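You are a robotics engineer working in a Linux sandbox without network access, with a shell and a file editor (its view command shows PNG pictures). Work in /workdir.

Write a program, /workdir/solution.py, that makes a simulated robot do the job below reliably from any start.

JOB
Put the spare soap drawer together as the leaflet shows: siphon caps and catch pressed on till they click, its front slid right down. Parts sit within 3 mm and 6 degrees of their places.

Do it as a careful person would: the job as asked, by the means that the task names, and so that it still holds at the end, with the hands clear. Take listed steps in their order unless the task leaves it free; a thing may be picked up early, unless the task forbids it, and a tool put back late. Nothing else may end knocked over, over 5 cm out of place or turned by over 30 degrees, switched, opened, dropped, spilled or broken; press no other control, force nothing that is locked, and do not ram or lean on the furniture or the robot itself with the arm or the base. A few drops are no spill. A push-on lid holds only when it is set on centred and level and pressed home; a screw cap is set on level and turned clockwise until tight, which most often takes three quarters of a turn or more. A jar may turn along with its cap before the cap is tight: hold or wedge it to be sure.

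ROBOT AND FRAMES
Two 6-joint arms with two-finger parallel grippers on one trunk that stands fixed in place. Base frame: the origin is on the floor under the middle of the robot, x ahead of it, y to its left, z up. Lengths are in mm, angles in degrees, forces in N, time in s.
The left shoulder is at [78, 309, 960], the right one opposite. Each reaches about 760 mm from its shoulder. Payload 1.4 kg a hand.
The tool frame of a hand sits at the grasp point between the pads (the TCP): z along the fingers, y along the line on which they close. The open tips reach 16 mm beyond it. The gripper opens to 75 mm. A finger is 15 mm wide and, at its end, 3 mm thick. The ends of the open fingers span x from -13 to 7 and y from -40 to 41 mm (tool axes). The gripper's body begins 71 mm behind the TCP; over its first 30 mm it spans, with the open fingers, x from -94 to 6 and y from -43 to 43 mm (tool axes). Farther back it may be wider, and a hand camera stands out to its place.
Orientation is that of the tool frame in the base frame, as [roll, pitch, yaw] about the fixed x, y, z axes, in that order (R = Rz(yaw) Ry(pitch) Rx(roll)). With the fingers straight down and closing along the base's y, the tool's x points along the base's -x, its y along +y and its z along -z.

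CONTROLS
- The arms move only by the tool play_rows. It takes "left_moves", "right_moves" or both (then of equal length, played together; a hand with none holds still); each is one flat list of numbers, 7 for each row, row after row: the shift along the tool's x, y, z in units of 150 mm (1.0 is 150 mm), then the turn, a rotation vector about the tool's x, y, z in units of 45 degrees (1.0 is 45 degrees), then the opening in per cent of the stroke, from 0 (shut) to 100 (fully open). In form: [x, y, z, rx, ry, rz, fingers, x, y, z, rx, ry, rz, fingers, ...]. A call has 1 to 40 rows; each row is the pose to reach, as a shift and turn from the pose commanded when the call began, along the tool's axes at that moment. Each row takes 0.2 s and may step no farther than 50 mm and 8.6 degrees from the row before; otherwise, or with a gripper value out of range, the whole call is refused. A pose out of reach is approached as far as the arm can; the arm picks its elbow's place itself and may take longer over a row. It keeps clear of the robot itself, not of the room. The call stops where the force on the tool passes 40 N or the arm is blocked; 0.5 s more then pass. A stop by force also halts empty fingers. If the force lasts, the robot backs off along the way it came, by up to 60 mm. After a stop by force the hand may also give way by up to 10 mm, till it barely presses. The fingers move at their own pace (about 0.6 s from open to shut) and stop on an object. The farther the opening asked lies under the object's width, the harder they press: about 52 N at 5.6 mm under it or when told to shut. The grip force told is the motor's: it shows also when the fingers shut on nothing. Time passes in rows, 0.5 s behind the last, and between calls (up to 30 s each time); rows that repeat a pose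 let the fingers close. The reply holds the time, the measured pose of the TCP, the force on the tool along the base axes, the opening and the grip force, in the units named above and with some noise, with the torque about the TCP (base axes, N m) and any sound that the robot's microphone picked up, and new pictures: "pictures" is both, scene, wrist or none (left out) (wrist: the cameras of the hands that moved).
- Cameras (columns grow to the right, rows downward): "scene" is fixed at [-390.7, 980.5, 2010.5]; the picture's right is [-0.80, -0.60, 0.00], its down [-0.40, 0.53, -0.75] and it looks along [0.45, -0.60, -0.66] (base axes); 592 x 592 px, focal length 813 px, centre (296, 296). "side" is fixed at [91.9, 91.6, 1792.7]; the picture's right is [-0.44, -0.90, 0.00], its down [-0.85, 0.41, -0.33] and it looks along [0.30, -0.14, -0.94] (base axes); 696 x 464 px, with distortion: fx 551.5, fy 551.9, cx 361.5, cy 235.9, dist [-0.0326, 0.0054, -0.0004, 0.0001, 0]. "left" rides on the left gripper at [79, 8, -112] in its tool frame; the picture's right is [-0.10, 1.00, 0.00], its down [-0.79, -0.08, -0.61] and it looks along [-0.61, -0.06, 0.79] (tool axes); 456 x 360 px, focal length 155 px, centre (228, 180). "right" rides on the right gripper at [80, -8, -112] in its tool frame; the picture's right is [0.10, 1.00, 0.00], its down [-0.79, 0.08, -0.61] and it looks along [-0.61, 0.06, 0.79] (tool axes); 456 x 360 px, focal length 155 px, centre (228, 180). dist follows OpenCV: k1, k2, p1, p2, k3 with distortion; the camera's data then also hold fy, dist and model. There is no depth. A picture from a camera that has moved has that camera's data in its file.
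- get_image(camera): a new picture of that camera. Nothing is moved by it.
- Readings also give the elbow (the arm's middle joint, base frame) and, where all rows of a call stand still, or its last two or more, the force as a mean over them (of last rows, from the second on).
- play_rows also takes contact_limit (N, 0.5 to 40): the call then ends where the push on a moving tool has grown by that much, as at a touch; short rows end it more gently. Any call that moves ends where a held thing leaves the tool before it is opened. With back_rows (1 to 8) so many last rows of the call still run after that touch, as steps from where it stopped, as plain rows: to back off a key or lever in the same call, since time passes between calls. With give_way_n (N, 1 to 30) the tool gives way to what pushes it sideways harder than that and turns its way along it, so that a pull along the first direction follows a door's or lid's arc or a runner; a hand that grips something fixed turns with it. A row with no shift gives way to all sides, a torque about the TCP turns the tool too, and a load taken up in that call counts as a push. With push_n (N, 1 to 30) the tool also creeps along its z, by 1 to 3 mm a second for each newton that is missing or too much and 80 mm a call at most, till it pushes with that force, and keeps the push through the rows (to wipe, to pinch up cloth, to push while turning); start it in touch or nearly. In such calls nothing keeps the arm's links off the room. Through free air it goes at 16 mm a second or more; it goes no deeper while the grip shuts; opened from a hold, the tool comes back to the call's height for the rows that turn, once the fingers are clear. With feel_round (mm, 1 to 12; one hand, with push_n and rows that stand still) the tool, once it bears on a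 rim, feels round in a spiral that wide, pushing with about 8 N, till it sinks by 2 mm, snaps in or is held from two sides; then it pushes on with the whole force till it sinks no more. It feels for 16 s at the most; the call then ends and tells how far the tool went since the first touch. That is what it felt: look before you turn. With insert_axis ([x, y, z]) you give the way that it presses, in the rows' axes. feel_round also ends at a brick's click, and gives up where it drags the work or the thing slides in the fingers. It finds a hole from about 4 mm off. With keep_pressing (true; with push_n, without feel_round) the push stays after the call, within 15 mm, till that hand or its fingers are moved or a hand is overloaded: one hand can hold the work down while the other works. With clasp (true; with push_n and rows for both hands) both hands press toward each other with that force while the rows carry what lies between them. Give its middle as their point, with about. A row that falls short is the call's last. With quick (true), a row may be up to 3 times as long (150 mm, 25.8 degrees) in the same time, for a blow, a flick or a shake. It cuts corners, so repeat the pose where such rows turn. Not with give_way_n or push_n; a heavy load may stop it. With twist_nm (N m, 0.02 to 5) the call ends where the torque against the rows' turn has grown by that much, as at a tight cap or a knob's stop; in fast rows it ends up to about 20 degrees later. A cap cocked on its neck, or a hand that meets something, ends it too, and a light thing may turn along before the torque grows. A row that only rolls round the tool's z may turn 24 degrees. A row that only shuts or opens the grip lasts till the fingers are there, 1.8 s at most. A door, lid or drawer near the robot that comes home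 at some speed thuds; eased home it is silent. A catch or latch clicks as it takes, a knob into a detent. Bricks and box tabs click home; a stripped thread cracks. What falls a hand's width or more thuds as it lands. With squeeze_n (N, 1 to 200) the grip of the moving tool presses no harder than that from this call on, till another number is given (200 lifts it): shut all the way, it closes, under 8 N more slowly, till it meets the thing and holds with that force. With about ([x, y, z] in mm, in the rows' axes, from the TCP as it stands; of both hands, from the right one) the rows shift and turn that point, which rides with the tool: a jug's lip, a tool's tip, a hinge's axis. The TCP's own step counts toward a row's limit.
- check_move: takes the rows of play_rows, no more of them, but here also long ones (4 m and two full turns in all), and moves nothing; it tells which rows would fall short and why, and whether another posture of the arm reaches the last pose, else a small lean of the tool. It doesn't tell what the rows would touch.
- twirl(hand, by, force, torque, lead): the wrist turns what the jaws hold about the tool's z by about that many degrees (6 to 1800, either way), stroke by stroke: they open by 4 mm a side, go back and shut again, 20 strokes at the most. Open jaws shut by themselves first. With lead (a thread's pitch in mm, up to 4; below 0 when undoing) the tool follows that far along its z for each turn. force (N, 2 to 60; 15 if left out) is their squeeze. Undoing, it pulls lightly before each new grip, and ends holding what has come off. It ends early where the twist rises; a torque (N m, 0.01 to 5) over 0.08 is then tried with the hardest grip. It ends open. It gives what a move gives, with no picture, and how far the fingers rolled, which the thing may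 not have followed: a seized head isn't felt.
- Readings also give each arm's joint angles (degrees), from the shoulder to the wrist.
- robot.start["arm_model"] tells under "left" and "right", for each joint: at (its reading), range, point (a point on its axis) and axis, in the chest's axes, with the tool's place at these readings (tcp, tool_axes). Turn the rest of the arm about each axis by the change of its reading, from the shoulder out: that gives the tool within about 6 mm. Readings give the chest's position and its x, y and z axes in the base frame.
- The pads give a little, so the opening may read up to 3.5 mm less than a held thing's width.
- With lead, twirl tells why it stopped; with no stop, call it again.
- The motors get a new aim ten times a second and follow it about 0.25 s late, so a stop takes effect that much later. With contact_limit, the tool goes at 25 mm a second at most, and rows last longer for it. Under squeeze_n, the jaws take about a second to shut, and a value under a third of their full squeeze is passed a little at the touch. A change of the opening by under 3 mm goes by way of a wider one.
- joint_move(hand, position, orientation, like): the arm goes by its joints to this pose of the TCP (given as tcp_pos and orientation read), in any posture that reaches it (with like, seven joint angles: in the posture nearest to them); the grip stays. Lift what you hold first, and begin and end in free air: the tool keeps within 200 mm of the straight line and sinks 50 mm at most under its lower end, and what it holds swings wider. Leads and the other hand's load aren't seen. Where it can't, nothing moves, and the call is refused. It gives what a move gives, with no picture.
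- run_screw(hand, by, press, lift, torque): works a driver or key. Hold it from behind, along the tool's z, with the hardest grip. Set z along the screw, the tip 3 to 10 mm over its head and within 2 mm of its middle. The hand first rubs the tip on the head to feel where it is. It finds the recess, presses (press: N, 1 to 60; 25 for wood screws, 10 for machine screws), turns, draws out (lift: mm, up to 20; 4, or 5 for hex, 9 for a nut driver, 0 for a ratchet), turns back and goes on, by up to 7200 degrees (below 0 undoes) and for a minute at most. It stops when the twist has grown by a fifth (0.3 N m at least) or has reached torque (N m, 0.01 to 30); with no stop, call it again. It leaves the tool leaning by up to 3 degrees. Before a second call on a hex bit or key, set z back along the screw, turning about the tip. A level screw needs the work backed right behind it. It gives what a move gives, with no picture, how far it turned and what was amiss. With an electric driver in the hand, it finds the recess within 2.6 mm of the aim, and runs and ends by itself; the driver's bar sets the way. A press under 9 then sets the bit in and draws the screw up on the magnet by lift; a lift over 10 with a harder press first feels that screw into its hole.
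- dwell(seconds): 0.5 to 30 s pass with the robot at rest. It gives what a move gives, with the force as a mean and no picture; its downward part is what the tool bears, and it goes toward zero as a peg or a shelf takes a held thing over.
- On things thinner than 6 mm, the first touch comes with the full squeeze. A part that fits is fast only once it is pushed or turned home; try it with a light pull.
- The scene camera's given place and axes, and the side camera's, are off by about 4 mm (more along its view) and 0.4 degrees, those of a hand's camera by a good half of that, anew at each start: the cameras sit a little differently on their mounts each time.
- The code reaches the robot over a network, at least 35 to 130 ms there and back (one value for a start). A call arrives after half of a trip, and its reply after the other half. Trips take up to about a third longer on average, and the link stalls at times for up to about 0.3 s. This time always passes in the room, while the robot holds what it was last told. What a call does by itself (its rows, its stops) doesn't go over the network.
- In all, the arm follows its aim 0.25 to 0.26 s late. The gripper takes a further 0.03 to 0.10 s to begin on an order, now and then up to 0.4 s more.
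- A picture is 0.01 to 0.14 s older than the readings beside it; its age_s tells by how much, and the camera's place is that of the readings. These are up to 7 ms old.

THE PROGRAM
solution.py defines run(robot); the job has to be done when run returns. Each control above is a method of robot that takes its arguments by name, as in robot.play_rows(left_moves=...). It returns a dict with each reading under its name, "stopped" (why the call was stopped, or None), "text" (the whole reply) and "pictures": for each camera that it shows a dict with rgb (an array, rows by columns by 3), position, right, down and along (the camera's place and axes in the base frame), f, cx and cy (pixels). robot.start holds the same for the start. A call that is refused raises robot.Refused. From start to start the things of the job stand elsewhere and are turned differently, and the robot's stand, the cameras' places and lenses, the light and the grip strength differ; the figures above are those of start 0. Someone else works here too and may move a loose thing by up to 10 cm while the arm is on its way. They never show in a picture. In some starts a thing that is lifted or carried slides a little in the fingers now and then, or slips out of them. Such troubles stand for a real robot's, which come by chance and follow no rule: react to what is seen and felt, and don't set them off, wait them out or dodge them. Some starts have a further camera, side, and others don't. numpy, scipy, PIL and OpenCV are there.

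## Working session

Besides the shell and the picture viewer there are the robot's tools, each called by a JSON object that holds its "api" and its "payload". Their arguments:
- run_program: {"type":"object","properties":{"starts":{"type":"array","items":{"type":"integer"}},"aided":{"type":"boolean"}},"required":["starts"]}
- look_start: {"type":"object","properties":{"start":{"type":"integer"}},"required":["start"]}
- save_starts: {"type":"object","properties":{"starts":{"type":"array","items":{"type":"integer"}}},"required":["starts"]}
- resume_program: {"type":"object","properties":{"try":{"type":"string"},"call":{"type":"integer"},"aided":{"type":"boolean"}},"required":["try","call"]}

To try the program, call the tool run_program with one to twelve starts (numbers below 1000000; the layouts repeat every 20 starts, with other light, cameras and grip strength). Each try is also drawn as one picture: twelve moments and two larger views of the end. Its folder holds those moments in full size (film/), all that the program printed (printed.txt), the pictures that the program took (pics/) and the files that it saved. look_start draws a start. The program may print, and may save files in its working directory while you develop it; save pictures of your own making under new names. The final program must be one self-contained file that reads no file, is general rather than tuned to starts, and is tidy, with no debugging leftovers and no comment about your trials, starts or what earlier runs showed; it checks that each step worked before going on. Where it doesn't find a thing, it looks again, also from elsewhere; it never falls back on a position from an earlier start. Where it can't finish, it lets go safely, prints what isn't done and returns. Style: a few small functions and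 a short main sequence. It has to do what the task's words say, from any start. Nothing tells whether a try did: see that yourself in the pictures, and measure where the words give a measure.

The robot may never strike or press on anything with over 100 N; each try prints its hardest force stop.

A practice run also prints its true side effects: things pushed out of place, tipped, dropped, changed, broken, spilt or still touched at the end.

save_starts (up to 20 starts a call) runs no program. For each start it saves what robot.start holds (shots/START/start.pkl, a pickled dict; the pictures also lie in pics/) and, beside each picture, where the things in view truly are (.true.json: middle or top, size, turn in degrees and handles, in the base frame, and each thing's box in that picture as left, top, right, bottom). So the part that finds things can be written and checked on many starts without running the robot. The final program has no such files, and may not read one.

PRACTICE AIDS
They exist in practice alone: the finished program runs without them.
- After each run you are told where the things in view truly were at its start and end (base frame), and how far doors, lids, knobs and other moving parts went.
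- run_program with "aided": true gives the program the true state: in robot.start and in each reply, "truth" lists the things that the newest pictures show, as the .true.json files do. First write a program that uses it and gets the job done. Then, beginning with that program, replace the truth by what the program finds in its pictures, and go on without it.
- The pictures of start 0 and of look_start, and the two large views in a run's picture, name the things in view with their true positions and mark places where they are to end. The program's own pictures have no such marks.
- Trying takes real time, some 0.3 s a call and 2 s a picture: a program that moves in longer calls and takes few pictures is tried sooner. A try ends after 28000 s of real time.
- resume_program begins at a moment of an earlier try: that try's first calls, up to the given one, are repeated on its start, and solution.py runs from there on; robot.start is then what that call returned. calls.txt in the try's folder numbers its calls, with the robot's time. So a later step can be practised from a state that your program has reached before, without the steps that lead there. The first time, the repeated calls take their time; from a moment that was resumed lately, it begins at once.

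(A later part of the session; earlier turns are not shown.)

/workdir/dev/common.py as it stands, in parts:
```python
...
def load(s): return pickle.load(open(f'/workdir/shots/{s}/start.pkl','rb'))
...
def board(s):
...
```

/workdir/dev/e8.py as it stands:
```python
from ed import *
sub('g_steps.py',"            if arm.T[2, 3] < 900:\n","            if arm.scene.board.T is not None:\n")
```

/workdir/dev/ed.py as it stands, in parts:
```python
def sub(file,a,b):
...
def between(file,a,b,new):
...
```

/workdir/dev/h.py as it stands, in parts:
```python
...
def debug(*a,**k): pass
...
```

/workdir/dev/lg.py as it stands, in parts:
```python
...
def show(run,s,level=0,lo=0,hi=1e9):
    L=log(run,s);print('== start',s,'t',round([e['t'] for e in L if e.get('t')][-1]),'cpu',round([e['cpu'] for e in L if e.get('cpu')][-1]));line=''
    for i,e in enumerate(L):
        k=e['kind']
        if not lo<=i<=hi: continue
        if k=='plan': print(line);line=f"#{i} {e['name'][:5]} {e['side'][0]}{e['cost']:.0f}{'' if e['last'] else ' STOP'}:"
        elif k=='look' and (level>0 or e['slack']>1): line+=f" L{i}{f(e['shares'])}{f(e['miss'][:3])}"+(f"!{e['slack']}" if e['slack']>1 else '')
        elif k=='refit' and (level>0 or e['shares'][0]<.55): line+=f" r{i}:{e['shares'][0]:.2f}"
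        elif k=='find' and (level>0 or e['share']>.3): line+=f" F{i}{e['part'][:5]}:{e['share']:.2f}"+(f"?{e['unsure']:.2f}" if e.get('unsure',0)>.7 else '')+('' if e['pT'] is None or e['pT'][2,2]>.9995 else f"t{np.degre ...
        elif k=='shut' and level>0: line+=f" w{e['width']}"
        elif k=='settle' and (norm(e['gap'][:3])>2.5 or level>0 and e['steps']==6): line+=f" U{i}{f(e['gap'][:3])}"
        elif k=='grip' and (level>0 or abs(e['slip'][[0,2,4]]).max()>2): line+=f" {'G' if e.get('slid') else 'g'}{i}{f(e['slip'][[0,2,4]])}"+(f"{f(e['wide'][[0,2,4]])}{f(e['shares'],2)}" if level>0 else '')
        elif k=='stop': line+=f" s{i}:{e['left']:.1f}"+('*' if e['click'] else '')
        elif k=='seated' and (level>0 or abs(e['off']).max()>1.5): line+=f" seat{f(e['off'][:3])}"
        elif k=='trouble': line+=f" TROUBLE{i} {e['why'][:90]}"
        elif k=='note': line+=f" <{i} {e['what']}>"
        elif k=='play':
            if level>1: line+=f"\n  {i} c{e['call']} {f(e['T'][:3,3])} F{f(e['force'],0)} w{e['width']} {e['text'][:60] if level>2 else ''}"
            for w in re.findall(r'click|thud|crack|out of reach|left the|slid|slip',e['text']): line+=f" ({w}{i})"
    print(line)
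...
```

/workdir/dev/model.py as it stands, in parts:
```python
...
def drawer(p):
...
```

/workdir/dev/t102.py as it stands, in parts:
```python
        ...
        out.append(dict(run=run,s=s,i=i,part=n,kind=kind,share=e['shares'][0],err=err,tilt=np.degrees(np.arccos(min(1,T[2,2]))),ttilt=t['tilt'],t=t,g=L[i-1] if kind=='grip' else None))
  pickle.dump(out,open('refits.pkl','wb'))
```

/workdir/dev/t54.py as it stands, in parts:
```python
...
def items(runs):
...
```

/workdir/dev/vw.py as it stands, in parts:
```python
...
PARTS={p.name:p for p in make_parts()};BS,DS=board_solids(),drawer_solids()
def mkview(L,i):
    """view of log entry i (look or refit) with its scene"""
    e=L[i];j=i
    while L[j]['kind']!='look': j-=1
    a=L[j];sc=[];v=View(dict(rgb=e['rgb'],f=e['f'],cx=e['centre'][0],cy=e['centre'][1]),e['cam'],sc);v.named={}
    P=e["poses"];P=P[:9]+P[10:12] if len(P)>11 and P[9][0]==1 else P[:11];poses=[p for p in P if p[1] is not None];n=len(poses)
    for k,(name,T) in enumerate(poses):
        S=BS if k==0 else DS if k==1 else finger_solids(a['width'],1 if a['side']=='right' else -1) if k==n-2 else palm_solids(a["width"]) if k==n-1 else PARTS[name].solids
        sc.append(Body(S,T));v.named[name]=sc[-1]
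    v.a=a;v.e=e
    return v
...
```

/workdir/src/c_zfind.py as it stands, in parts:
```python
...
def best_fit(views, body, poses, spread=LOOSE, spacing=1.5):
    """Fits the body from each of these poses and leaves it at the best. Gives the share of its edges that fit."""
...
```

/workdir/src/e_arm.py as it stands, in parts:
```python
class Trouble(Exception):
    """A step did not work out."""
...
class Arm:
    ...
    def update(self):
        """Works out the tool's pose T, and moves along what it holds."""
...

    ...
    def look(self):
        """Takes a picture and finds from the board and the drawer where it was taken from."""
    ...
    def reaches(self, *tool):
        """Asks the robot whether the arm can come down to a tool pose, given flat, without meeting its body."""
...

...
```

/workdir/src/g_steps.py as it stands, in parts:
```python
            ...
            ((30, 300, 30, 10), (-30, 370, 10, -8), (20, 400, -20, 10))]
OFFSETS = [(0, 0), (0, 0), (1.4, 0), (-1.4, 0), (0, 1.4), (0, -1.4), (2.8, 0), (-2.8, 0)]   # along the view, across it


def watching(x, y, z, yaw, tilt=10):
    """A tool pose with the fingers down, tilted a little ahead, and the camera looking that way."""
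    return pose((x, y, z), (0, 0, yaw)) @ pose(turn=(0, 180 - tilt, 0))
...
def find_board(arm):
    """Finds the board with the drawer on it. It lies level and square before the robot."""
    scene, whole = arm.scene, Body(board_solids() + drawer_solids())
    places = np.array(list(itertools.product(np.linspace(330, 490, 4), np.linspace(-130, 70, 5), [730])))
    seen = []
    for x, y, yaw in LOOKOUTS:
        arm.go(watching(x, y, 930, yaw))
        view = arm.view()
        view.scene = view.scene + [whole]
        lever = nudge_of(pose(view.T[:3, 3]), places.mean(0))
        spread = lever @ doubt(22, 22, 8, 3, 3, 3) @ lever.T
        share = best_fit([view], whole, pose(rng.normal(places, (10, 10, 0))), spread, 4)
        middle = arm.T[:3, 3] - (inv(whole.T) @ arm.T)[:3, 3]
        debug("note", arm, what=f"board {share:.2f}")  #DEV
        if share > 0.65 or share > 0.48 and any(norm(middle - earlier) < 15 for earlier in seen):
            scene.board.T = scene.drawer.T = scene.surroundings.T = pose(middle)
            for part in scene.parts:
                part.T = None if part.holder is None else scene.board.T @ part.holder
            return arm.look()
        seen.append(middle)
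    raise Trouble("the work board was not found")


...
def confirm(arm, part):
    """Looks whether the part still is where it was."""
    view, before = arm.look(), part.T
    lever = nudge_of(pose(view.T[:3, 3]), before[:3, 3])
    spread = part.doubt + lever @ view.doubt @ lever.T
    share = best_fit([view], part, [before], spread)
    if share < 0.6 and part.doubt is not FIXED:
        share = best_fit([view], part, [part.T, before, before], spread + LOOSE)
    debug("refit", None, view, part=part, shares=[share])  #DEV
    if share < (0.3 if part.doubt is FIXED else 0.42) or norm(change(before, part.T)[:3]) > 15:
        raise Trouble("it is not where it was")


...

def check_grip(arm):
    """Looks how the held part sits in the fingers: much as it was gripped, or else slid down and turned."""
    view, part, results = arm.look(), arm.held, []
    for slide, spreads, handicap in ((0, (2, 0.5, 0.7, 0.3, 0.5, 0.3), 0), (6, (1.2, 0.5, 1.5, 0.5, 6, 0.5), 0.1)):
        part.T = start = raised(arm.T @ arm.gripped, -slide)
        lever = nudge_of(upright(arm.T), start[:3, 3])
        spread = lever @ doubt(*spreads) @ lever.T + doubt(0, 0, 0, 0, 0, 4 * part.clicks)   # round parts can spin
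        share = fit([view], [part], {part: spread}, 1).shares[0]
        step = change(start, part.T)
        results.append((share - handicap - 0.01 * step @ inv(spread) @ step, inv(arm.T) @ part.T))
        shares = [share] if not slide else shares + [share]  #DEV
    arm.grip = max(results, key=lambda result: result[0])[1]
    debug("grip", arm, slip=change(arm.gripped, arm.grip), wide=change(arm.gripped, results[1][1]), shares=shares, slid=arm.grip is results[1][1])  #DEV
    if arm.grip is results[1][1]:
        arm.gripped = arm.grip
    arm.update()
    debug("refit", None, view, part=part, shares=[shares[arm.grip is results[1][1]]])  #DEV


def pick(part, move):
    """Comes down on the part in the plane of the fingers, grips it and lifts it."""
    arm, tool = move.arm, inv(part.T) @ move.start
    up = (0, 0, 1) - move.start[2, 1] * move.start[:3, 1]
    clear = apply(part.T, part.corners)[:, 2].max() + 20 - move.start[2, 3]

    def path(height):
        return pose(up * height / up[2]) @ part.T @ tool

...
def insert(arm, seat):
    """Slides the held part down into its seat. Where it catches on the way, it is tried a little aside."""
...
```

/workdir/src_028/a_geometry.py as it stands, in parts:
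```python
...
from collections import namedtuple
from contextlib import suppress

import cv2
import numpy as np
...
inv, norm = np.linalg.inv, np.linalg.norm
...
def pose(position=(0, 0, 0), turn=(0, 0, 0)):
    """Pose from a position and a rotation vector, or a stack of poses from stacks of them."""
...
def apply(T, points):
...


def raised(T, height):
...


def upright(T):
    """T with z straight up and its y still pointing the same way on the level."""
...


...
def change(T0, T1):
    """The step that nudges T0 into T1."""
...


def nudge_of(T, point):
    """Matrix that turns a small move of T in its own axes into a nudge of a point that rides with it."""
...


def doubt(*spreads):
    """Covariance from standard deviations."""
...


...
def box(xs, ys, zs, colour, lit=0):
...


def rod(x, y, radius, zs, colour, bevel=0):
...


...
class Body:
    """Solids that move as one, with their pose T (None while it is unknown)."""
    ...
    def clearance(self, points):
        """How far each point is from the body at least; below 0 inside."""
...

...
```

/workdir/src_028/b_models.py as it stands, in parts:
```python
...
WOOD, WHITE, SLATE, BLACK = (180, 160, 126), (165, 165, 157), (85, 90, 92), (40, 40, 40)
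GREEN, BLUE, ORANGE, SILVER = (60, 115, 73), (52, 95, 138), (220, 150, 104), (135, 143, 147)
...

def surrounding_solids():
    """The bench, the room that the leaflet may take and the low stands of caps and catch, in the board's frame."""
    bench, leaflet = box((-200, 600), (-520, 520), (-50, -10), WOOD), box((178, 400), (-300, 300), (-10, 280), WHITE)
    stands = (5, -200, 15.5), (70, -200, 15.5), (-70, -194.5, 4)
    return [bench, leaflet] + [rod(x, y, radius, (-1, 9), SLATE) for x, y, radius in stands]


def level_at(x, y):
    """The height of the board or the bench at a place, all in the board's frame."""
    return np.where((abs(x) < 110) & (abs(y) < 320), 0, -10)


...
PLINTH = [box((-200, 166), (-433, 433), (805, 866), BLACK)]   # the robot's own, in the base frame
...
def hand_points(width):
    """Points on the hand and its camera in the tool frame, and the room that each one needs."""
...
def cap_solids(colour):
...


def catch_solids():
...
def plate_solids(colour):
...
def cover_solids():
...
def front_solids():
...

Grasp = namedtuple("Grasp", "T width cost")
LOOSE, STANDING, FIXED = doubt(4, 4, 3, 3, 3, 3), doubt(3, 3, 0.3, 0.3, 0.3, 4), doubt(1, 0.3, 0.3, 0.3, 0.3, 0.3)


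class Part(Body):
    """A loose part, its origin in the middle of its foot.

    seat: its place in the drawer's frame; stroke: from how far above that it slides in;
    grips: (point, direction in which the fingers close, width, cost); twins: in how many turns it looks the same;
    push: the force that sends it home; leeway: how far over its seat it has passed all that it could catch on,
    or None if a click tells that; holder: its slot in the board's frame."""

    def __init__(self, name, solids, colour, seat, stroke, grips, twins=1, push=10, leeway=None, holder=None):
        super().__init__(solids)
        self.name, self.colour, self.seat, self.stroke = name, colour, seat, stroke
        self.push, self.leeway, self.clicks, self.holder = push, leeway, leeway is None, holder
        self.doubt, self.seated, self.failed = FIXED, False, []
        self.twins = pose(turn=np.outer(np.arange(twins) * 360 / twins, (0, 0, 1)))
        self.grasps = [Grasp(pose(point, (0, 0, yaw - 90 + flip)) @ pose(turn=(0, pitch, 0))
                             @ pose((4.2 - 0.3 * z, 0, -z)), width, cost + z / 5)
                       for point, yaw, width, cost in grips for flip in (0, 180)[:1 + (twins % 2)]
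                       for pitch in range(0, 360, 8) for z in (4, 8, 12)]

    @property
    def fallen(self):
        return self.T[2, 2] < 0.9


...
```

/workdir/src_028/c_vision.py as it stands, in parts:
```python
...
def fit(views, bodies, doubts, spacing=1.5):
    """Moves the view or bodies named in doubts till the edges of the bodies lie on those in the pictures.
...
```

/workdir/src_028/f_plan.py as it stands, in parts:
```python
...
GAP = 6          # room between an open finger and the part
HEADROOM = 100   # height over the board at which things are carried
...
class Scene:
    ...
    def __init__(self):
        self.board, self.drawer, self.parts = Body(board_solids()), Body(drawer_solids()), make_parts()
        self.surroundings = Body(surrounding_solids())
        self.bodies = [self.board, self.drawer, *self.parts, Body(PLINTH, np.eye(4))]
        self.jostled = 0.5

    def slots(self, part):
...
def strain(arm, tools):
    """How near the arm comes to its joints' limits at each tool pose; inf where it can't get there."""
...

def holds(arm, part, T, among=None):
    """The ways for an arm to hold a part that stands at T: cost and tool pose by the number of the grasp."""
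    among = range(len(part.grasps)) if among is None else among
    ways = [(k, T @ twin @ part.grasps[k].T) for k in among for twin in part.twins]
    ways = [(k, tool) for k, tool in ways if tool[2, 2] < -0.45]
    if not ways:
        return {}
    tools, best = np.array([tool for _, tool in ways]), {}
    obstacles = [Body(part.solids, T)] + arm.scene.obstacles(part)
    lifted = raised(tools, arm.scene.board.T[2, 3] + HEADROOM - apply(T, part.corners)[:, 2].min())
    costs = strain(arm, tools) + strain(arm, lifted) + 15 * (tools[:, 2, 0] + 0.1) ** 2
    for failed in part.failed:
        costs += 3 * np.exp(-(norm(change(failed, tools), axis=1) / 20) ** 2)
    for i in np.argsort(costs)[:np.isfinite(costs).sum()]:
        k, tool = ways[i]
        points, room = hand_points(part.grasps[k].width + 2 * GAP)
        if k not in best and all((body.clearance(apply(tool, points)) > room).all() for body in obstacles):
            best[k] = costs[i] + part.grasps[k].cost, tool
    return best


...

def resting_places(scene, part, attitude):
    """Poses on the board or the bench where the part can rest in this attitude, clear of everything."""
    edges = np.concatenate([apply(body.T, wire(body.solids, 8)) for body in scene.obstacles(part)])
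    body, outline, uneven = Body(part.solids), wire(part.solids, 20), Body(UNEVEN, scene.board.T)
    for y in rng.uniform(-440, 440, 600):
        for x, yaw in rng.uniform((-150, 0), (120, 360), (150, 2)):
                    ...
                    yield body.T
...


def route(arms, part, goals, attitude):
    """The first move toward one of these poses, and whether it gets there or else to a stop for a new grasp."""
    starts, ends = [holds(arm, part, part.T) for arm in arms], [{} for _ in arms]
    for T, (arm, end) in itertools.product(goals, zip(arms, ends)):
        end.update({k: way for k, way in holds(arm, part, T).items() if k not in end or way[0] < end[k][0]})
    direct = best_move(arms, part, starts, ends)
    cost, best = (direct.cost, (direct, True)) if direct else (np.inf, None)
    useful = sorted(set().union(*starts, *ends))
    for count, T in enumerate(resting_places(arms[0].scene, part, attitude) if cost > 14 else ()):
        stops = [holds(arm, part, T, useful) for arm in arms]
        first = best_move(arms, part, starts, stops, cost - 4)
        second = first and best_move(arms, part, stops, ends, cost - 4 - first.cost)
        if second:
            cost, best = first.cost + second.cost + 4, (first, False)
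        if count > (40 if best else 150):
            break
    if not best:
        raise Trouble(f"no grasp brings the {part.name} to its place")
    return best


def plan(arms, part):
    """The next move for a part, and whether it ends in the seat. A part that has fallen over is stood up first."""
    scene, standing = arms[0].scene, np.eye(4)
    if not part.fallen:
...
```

View /workdir/v/a.png

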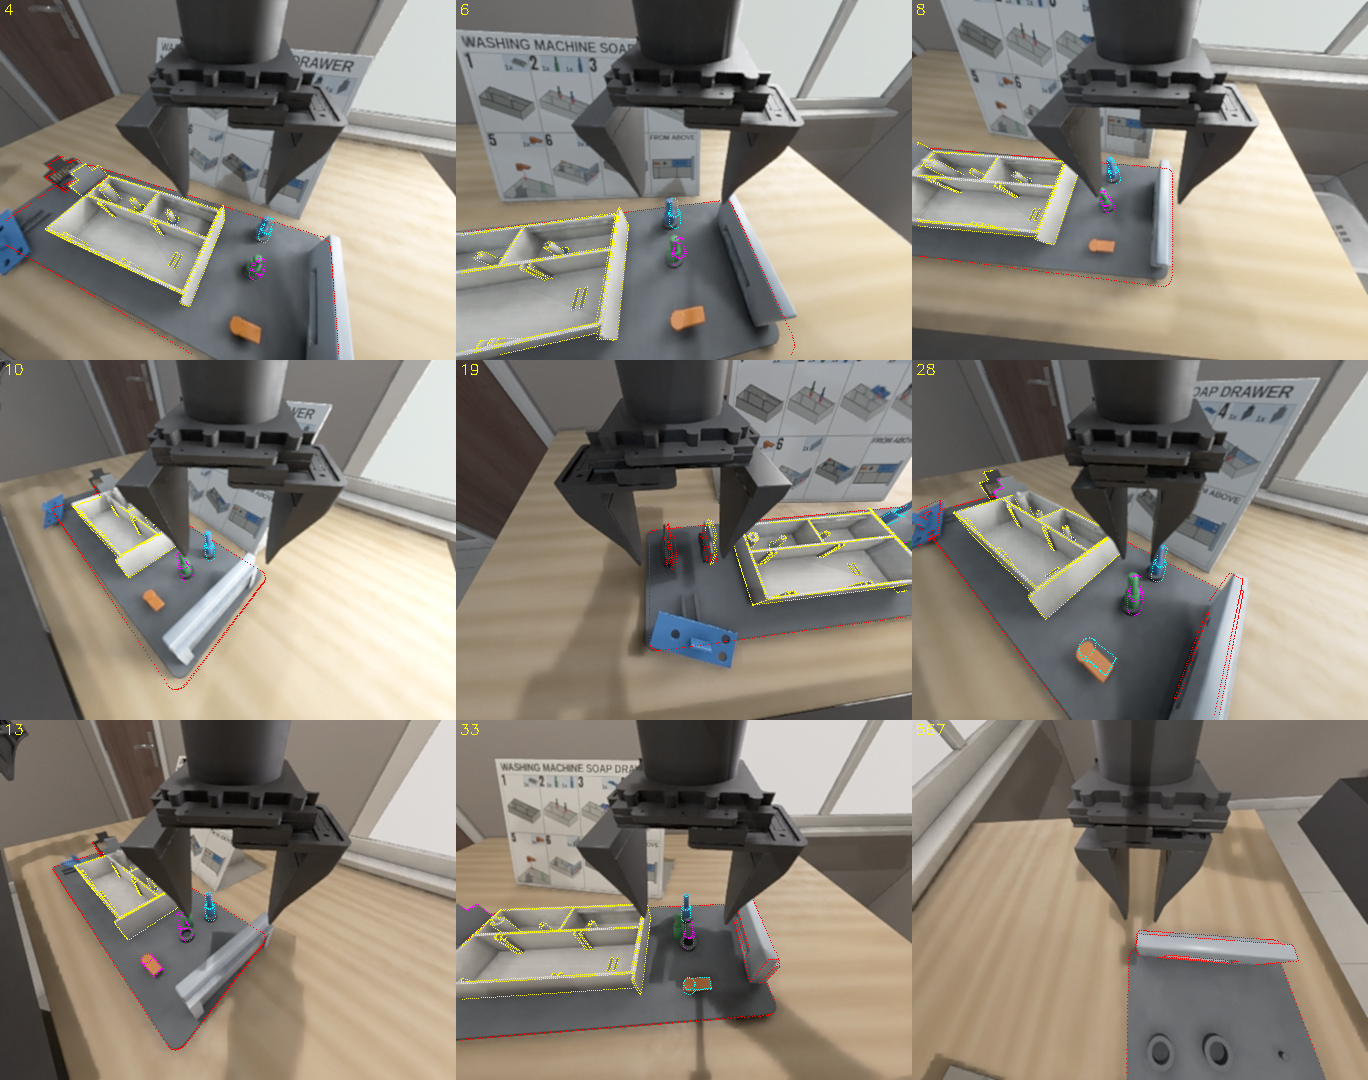

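```bash
cd /workdir/dev && python - <<'E'
from ed import *
between('b_models.py','def surrounding_solids','def level_at','''def stand_solids():
    """The low stands of the caps and the catch, in the board's frame."""
    return [rod(x, y, radius, (-1, 9), SLATE) for x, y, radius in ((5, -200, 15.5), (70, -200, 15.5), (-70, -194.5, 4))]


def surrounding_solids():
    """The bench and the room that the leaflet may take, in the board's frame."""
    return [box((-200, 600), (-520, 520), (-50, -10), WOOD), box((178, 400), (-300, 300), (-10, 280), WHITE)]


''')
between('b_models.py','class Part(Body)',None,'''def grasps_for(grips, twins):
    """Tool poses, at many leans and depths, for grips given as (point, direction of closing, width, cost)."""
    return [Grasp(pose(point, (0, 0, yaw - 90 + flip)) @ pose(turn=(0, pitch, 0)) @ pose((4.2 - 0.3 * z, 0, -z)),
                  width, cost + z / 5)
            for point, yaw, width, cost in grips for flip in (0, 180)[:1 + (twins % 2)]
            for pitch in range(0, 360, 8) for z in (4, 8, 12)]


class Part(Body):
    """A loose part, its origin in the middle of its foot.

    seat: its place in the drawer's frame; stroke: from how far above that it slides in;
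    grips, rescues: where it is held, and where else once it has fallen; twins: in how many turns it looks the same;
    push: the force that sends it home; leeway: how far over its seat it has passed all that it could catch on,
    or None if a click tells that; holder: its slot in the board's frame; stands: whether it can do without one."""

    def __init__(self, name, solids, colour, seat, stroke, grips,
                 rescues=(), twins=1, push=10, leeway=None, holder=None, stands=True):
        super().__init__(solids)
        self.name, self.colour, self.seat, self.stroke = name, colour, seat, stroke
        self.push, self.leeway, self.clicks, self.holder, self.stands = push, leeway, leeway is None, holder, stands
        self.doubt, self.seated, self.failed = FIXED, False, []
        self.twins = pose(turn=np.outer(np.arange(twins) * 360 / twins, (0, 0, 1)))
        self.grasps, self.rescues = grasps_for(grips, twins), grasps_for(rescues, twins)

    @property
    def fallen(self):
        return self.T[2, 2] < 0.9


def make_parts():
    """The parts in the order of the leaflet."""
    forward = 0, 0, -90
    cap = dict(stroke=35, grips=[((0, 0, 58), 90, 11.5, 0)], twins=24, push=22)
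    plate = dict(stroke=51, grips=[((0, 0, 67), 90, 3, 0)], twins=2, leeway=14, stands=False)
    return [
        Part("green cap", cap_solids(GREEN), GREEN, pose((36.7, 60, 7)), holder=pose((5, -200, 0)), **cap),
        Part("blue cap", cap_solids(BLUE), BLUE, pose((36.7, -25, 7)), holder=pose((70, -200, 0)), **cap),
        Part("cover", cover_solids(), BLUE, pose((36.75, -54.35, 46), forward), stroke=30, leeway=2,
             grips=[((7.1, 0, 20), 90, 4.9, 0), ((7.1, 0, 20), 0, 29.3, 1)]),
        Part("comb", plate_solids(BLACK), BLACK, pose((-26.8, 100, 4.2)), holder=pose((50, 275, 0)), **plate),
        Part("flap", plate_solids(SLATE), SLATE, pose((-26.8, -20, 4.2)), holder=pose((50, 200, 0)), **plate),
        Part("catch", catch_solids(), ORANGE, pose((36.8, 123.9, 55.6), forward), stroke=9, push=15,
             grips=[((0, 0, 14.5), 90, 18.2, 0), ((11.2, 0, 14.5), 0, 40.6, 7)]),
        Part("front", front_solids(), SILVER, pose((0, -128.3, 0.9), forward), stroke=55.5, push=13, leeway=12,
             grips=[((4.15, 0, 71), 0, 15.8, 0)], rescues=[((-13.2, y, 36), 90, 12.8, 8) for y in (-74.2, 74.2)])]

''')
sub('f_plan.py','''        self.surroundings = Body(surrounding_solids())
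        self.bodies = [self.board, self.drawer, *self.parts, Body(PLINTH, np.eye(4))]
        self.jostled = 0.5
''','''        self.stands, self.surroundings = Body(stand_solids()), Body(surrounding_solids())
        self.bodies = [self.board, self.drawer, *self.parts, Body(PLINTH, np.eye(4)), self.stands]
        self.jostled = 0.1   # how far the drawer may shift on the board from one look to the next

    def begin(self, board):
        """Takes the board to lie in this pose, with the drawer on it and the plates in their holders."""
        self.board.T = self.drawer.T = self.stands.T = self.surroundings.T = board
        for part in self.parts:
            part.T = None if part.stands else board @ part.holder
''')
between('f_plan.py','def holds','def resting_places','''def spare_room(tool, width, bodies):
    """How much more room than it needs the open hand has among these bodies; below 0 if it does not fit."""
    (points, needed), spare = hand_points(width + 2 * GAP), np.inf
    for body in bodies:
        spare = min(spare, (body.clearance(apply(tool, points)) - needed).min())
        if spare < 0:
            break
    return spare


def holds(arm, part, T, grasps):
    """The ways for an arm to hold a part that stands at T: cost and tool pose for each of these grasps that works."""
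    ways = [(grasp, T @ twin @ grasp.T) for grasp in grasps for twin in part.twins]
    ways = [(grasp, tool) for grasp, tool in ways if tool[2, 2] < -0.45]
    if not ways:
        return {}
    scene, tools, best = arm.scene, np.array([tool for _, tool in ways]), {}
    obstacles = [Body(part.solids, T)] + scene.obstacles(part)
    shunned = [body for body in obstacles if body is scene.stands or isinstance(body, Part) and not body.seated]
    lifted = raised(tools, scene.board.T[2, 3] + HEADROOM - apply(T, part.corners)[:, 2].min())
    costs = strain(arm, tools) + strain(arm, lifted) + 15 * (tools[:, 2, 0] + 0.1) ** 2
    for failed in part.failed:
        costs += 3 * np.exp(-(norm(change(failed, tools), axis=1) / 20) ** 2)
    for i in np.argsort(costs)[:np.isfinite(costs).sum()]:
        grasp, tool = ways[i]
        if grasp not in best and spare_room(tool, grasp.width, obstacles) > 0:
            best[grasp] = costs[i] + grasp.cost + max(0, 5 - spare_room(tool, grasp.width, shunned)), tool
    return best


Move = namedtuple("Move", "cost arm grasp start end")


def best_move(arms, starts, ends, limit=np.inf):
    """The cheapest way to carry a part between two places, given each arm's holds at both; or None."""
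    moves = [Move(start[grasp][0] + end[grasp][0], arm, grasp, start[grasp][1], end[grasp][1])
             for arm, start, end in zip(arms, starts, ends) for grasp in start if grasp in end]
    for move in sorted(moves, key=lambda move: move.cost):
        if move.cost < limit and all(tool[0, 3] > 340 or move.arm.reaches(*tool.flat) for tool in move[3:]):
            return move


''')
between('f_plan.py','def route','def plan','''def route(arms, part, goals, attitude):
    """The first move toward one of these poses, and whether it gets there or else to a stop for a new grasp."""
    grasps = part.grasps + part.rescues * part.fallen
    starts, ends = [holds(arm, part, part.T, grasps) for arm in arms], [{} for _ in arms]
    for T, (arm, end) in itertools.product(goals, zip(arms, ends)):
        end.update({grasp: way for grasp, way in holds(arm, part, T, grasps).items()
                    if grasp not in end or way[0] < end[grasp][0]})
    direct = best_move(arms, starts, ends)
    cost, best = (direct.cost, (direct, True)) if direct else (np.inf, None)
    useful = [grasp for grasp in grasps if any(grasp in ways for ways in starts + ends)]
    for count, T in enumerate(resting_places(arms[0].scene, part, attitude) if cost > 14 and part.stands else ()):
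        stops = [holds(arm, part, T, useful) for arm in arms]
        first = best_move(arms, starts, stops, cost - 4)
        second = first and best_move(arms, stops, ends, cost - 4 - first.cost)
        if second:
            cost, best = first.cost + second.cost + 4, (first, False)
        if count > np.clip(3 * cost, 40, 200):
            break
    if not best:
        raise Trouble(f"no grasp brings the {part.name} to its place")
    return best


''')
sub('b_models.py','''Grasp = namedtuple("Grasp", "T width cost")
LOOSE''','''@dataclass(eq=False)
class Grasp:
    """The tool's pose in a part's frame, how wide the part is there, and how unwelcome the hold is."""
    T: np.ndarray
    width: float
    cost: float


LOOSE''')
sub('a_geometry.py','from contextlib import suppress\n','from contextlib import suppress\nfrom dataclasses import dataclass\n')
sub('b_models.py','return self.T[2, 2] < 0.9','return bool(self.T[2, 2] < 0.9)')
sub('g_steps.py','''            scene.board.T = scene.drawer.T = scene.surroundings.T = pose(middle)
            for part in scene.parts:
                part.T = None if part.holder is None else scene.board.T @ part.holder
''','''            scene.begin(pose(middle))
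''')
sub('g_steps.py','''    if share < (0.3 if part.doubt is FIXED else 0.42) or norm(change(before, part.T)[:3]) > 15:
''','''    enough = 0.3 if part.doubt is FIXED else 0.44 if part.failed else 0.58
    if share < enough or norm(change(before, part.T)[:3]) > 15:
''')
between('g_steps.py','def check_grip','def pick','''def check_grip(arm):
    """Looks how the held part sits in the fingers: much as it was gripped, slid down, or pivoted."""
    view, part, results = arm.look(), arm.held, []
    for slide, spreads, handicap in SLIPS:
        part.T = start = raised(arm.T @ arm.gripped, -slide)
        lever = nudge_of(upright(arm.T), start[:3, 3])
        spread = lever @ doubt(*spreads) @ lever.T + doubt(0, 0, 0, 0, 0, 4 * part.clicks)   # round parts can spin
        share = fit([view], [part], {part: spread}, 1).shares[0]
        step = change(start, part.T)
        results.append((share - handicap - 0.01 * step @ inv(spread) @ step, handicap, inv(arm.T) @ part.T))
        shares = [share] if not handicap else shares + [share]  #DEV
    _, slipped, arm.grip = max(results, key=lambda result: result[0])
    which = [arm.grip is r[2] for r in results].index(True)  #DEV
    debug("grip", arm, slip=change(arm.gripped, arm.grip), wide=change(arm.gripped, results[1][2]), shares=shares, slid=which)  #DEV
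    if slipped:
        arm.gripped = arm.grip
    arm.update()
    debug("refit", None, view, part=part, shares=[shares[which]])  #DEV


''')
sub('g_steps.py','''# along the view, across it
''','''# along the view, across it
SLIPS = [(0, (2, 0.5, 0.7, 0.3, 0.5, 0.3), 0),   # how far down a part has slid, the spreads about that, a handicap
         (6, (1.2, 0.5, 1.5, 0.5, 6, 0.5), 0.1),
         (0, (3, 0.5, 1, 0.5, 8, 0.5), 0.1)]
''')
E
cat t50.py; grep -n "holds\|best_move\|grasps" t74.py drop.py mkres.py
```

```text
from h import *
from lg import f
import h
class R: pass
Arm.reaches=lambda *a:True
for s in map(int,sys.argv[1].split(',')):
    r=R();r.start=load(s);sc=Scene();arms=[Arm(r,k,sc) for k in('right','left')];O=board(s);tr=truth(s)
    sc.board.T=sc.drawer.T=sc.surroundings.T=pose(O);P={p.name:p for p in sc.parts}
    SH={'green cap':'green siphon cap','blue cap':'blue siphon cap','cover':'softener cover','catch':'release catch','front':'drawer front','flap':'liquid flap','comb':'lint comb'}
    for n,p in P.items(): p.T=truepose(tr[SH[n]])
    if s in S9:
        V=list(views9(['L0','L1'],[s]));p=P['cover']
        for v in V: v.scene+=[p]
        best_fit(V,p,[p.T@pose(turn=(a,b,0)) for a in(-15,0,15) for b in (-10,0,10)],LOOSE*2)
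    out=[];t=time.time()
    for p in sc.parts:
        for k in range(3):
            try: m,last=plan(arms,p)
            except Trouble: out.append(p.name+' FAIL');break
            cam=apply(m.start,(79,0,-112))
            if p.name=='cover' or m.cost>7 or not last: out.append(f"{p.name[:5]} {m.arm.side[0]}{m.cost:.0f}"+(f" w{m.grasp.width:.0f} z{f(m.start[:3,2])} cam{f(cam,0)}" if p.name=='cover' and k==0 else '')+('' if last else ' >'+f((m.end@inv(m.grasp.T))[:2,3]-O[:2],0)))
            p.T=m.end@inv(m.grasp.T)
            if last: break
    print(s,' | '.join(out),round(time.time()-t),flush=True)
```

```bash
cd /workdir/dev && python - <<'E'
from ed import *
sub('b_models.py','''@dataclass(eq=False)
class Grasp:
    """The tool's pose in a part's frame, how wide the part is there, and how unwelcome the hold is."""
    T: np.ndarray
    width: float
    cost: float


LOOSE, STANDING, FIXED = doubt(4, 4, 3, 3, 3, 3), doubt(3, 3, 0.3, 0.3, 0.3, 4), doubt(1, 0.3, 0.3, 0.3, 0.3, 0.3)
''','''LOOSE, STANDING, FIXED = doubt(4, 4, 3, 3, 3, 3), doubt(3, 3, 0.3, 0.3, 0.3, 4), doubt(1, 0.3, 0.3, 0.3, 0.3, 0.3)


class Grasp:
    """The tool's pose in a part's frame, how wide the part is there, and how unwelcome the hold is."""

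    def __init__(self, T, width, cost):
        self.T, self.width, self.cost = T, width, cost
''')
sub('a_geometry.py','from dataclasses import dataclass\n','')
s=open('vw.py').read()
s=s.replace('''P=e["poses"];P=''','''P=e["poses"];P=P[:10]+P[11:] if len(P)>12 and P[10][0]==3 and P[11][0]==4 else P;P=''')
s=s.replace("    v.a=a;v.e=e","    if RINGS: sc.insert(-2,Body(stand_solids(),sc[0].T))\n    v.a=a;v.e=e").replace("def mkview","RINGS=True\ndef mkview")
open('vw.py','w').write(s)
s=open('t50.py').read().replace("sc.board.T=sc.drawer.T=sc.surroundings.T=pose(O)","sc.begin(pose(O))").replace("if p.name=='cover' or m.cost>7","if p.name in('cover','catch') or m.cost>7").replace('''if p.name=='cover' and k==0 else '')''','''if p.name=='cover' and k==0 else f" tips{apply(m.start,hand_points(30)[0])[:,2].min()-730:.0f}" if p.name=='catch' else '')''')
open('t50.py','w').write(s)
s=open('lg.py').read().replace("{'G' if e.get('slid') else 'g'}","{'gGP'[int(e.get('slid',0))]}").replace("abs(e['slip'][[0,2,4]]).max()>2)","abs(e['slip'][[0,2,4]]).max()>2 or e.get('slid'))");open('lg.py','w').write(s)
E
cat > t106.py <<'E'
# caps in their rings: confirm and sharpen with and without the rings in the scene
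from t102 import *
import vw
R=[x for x in pickle.load(open('refits.pkl','rb')) if x['kind'] in('confirm','sharpen') and 'cap' in x['part'] and x['run'] in (19,27,28)]
key=None;out={}
for x in R:
    P=PARTS[x['part']]
    if key!=(x['run'],x['s']): key=(x['run'],x['s']);L=log(*key);O=board(x['s'])
    if norm((x['t']['centre']-O)[:2]-P.holder[:2,3])>1.5: continue
    for rings in (False,True):
        vw.RINGS=rings;v=mkview(L,x['i']);v.scene[:]=[P if b is v.named[x['part']] else b for b in v.scene]
        T=v.scene[0].T@P.holder
        s=best_fit([v],P,[T],FIXED/9+doubt(.8,.8,.8,.2,.2,.2) if x['kind']=='sharpen' else FIXED+doubt(.7,.7,.7,.1,.1,.1),1 if x['kind']=='sharpen' else 1.5)
        out.setdefault((x['kind'],x['part'],rings),[]).append((s,*change(T,P.T)[:3]))
for k,v in sorted(out.items()):
    v=np.array(v);print(k,len(v),'share',np.percentile(v[:,0],[0,10,50]),'mean',v[:,1:].mean(0),'sd',v[:,1:].std(0))
E
(python t106.py > f1.txt 2>&1 & python t50.py 4,2,7,19,11 > f2.txt 2>&1; wait); cat f1.txt f2.txt
```

```text
('confirm', 'blue cap', False) 32 share [0.27 0.44 0.72] mean [ 0.2  -0.27  0.12] sd [0.24 0.25 0.08]
('confirm', 'blue cap', True) 32 share [0.25 0.48 0.76] mean [ 0.4  -0.22  0.12] sd [0.19 0.25 0.07]
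('confirm', 'green cap', False) 31 share [0.6  0.64 0.73] mean [ 0.49 -0.09  0.23] sd [0.29 0.25 0.11]
('confirm', 'green cap', True) 31 share [0.62 0.68 0.78] mean [ 0.44 -0.1   0.22] sd [0.31 0.23 0.11]
('sharpen', 'blue cap', False) 31 share [0.25 0.72 0.82] mean [ 0.15 -0.13  0.3 ] sd [0.37 0.52 0.28]
('sharpen', 'blue cap', True) 31 share [0.22 0.78 0.88] mean [ 0.22 -0.1   0.29] sd [0.3  0.51 0.28]
('sharpen', 'green cap', False) 31 share [0.42 0.59 0.75] mean [ 0.36 -0.19  0.53] sd [0.4  0.52 0.32]
('sharpen', 'green cap', True) 31 share [0.46 0.64 0.83] mean [ 0.35 -0.18  0.52] sd [0.41 0.52 0.33]
4 cover l7 w5 z[0.1 -0.3 -0.9] cam[287 376 831] | catch r7 tips2 18
2 cover r4 w5 z[0.2 0.1 -1.0] cam[224 -15 851] | catch r6 tips2 | front r5 >[-71 -438] 32
7 cover l4 w5 z[0.1 -0.2 -1.0] cam[376 453 850] >[6 395] | cover l4 | catch l9 tips9 61
19 cover l9 w5 z[0.0 -0.3 -0.9] cam[324 237 845] | catch r12 tips9 24
11 cover l5 w5 z[0.0 -0.2 -1.0] cam[247 409 852] | catch r6 tips6 >[89 -412] | catch r7 tips-6 | front r6 >[3 -414] 76
```

```bash
cd /workdir; ls; cat dev/mk.sh; wc -l src/*.py; dev/mk.sh; python -c "import ast;ast.parse(open('solution.py').read())"; wc -l solution.py
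```

```text
__pycache__
dev
pics
runs
shots
solution.py
src
src_015
src_017
src_019
src_028
src_old
start0
v
#!/bin/bash
# development build; with "final" the tidy one
cd /workdir
if [ "$1" = final ]; then cat src/[a-g]_*.py | grep -v '#DEV' > solution.py
else cat src/[a-g]_*.py dev/pre.py "$@" > solution.py; fi
python -m py_compile solution.py
  127 src/a_geometry.py
  167 src/b_models.py
  174 src/c_vision.py
  214 src/c_zfind.py
   35 src/d_chain.py
  198 src/e_arm.py
  138 src/f_plan.py
  281 src/g_steps.py
 1334 total
1365 solution.py
```

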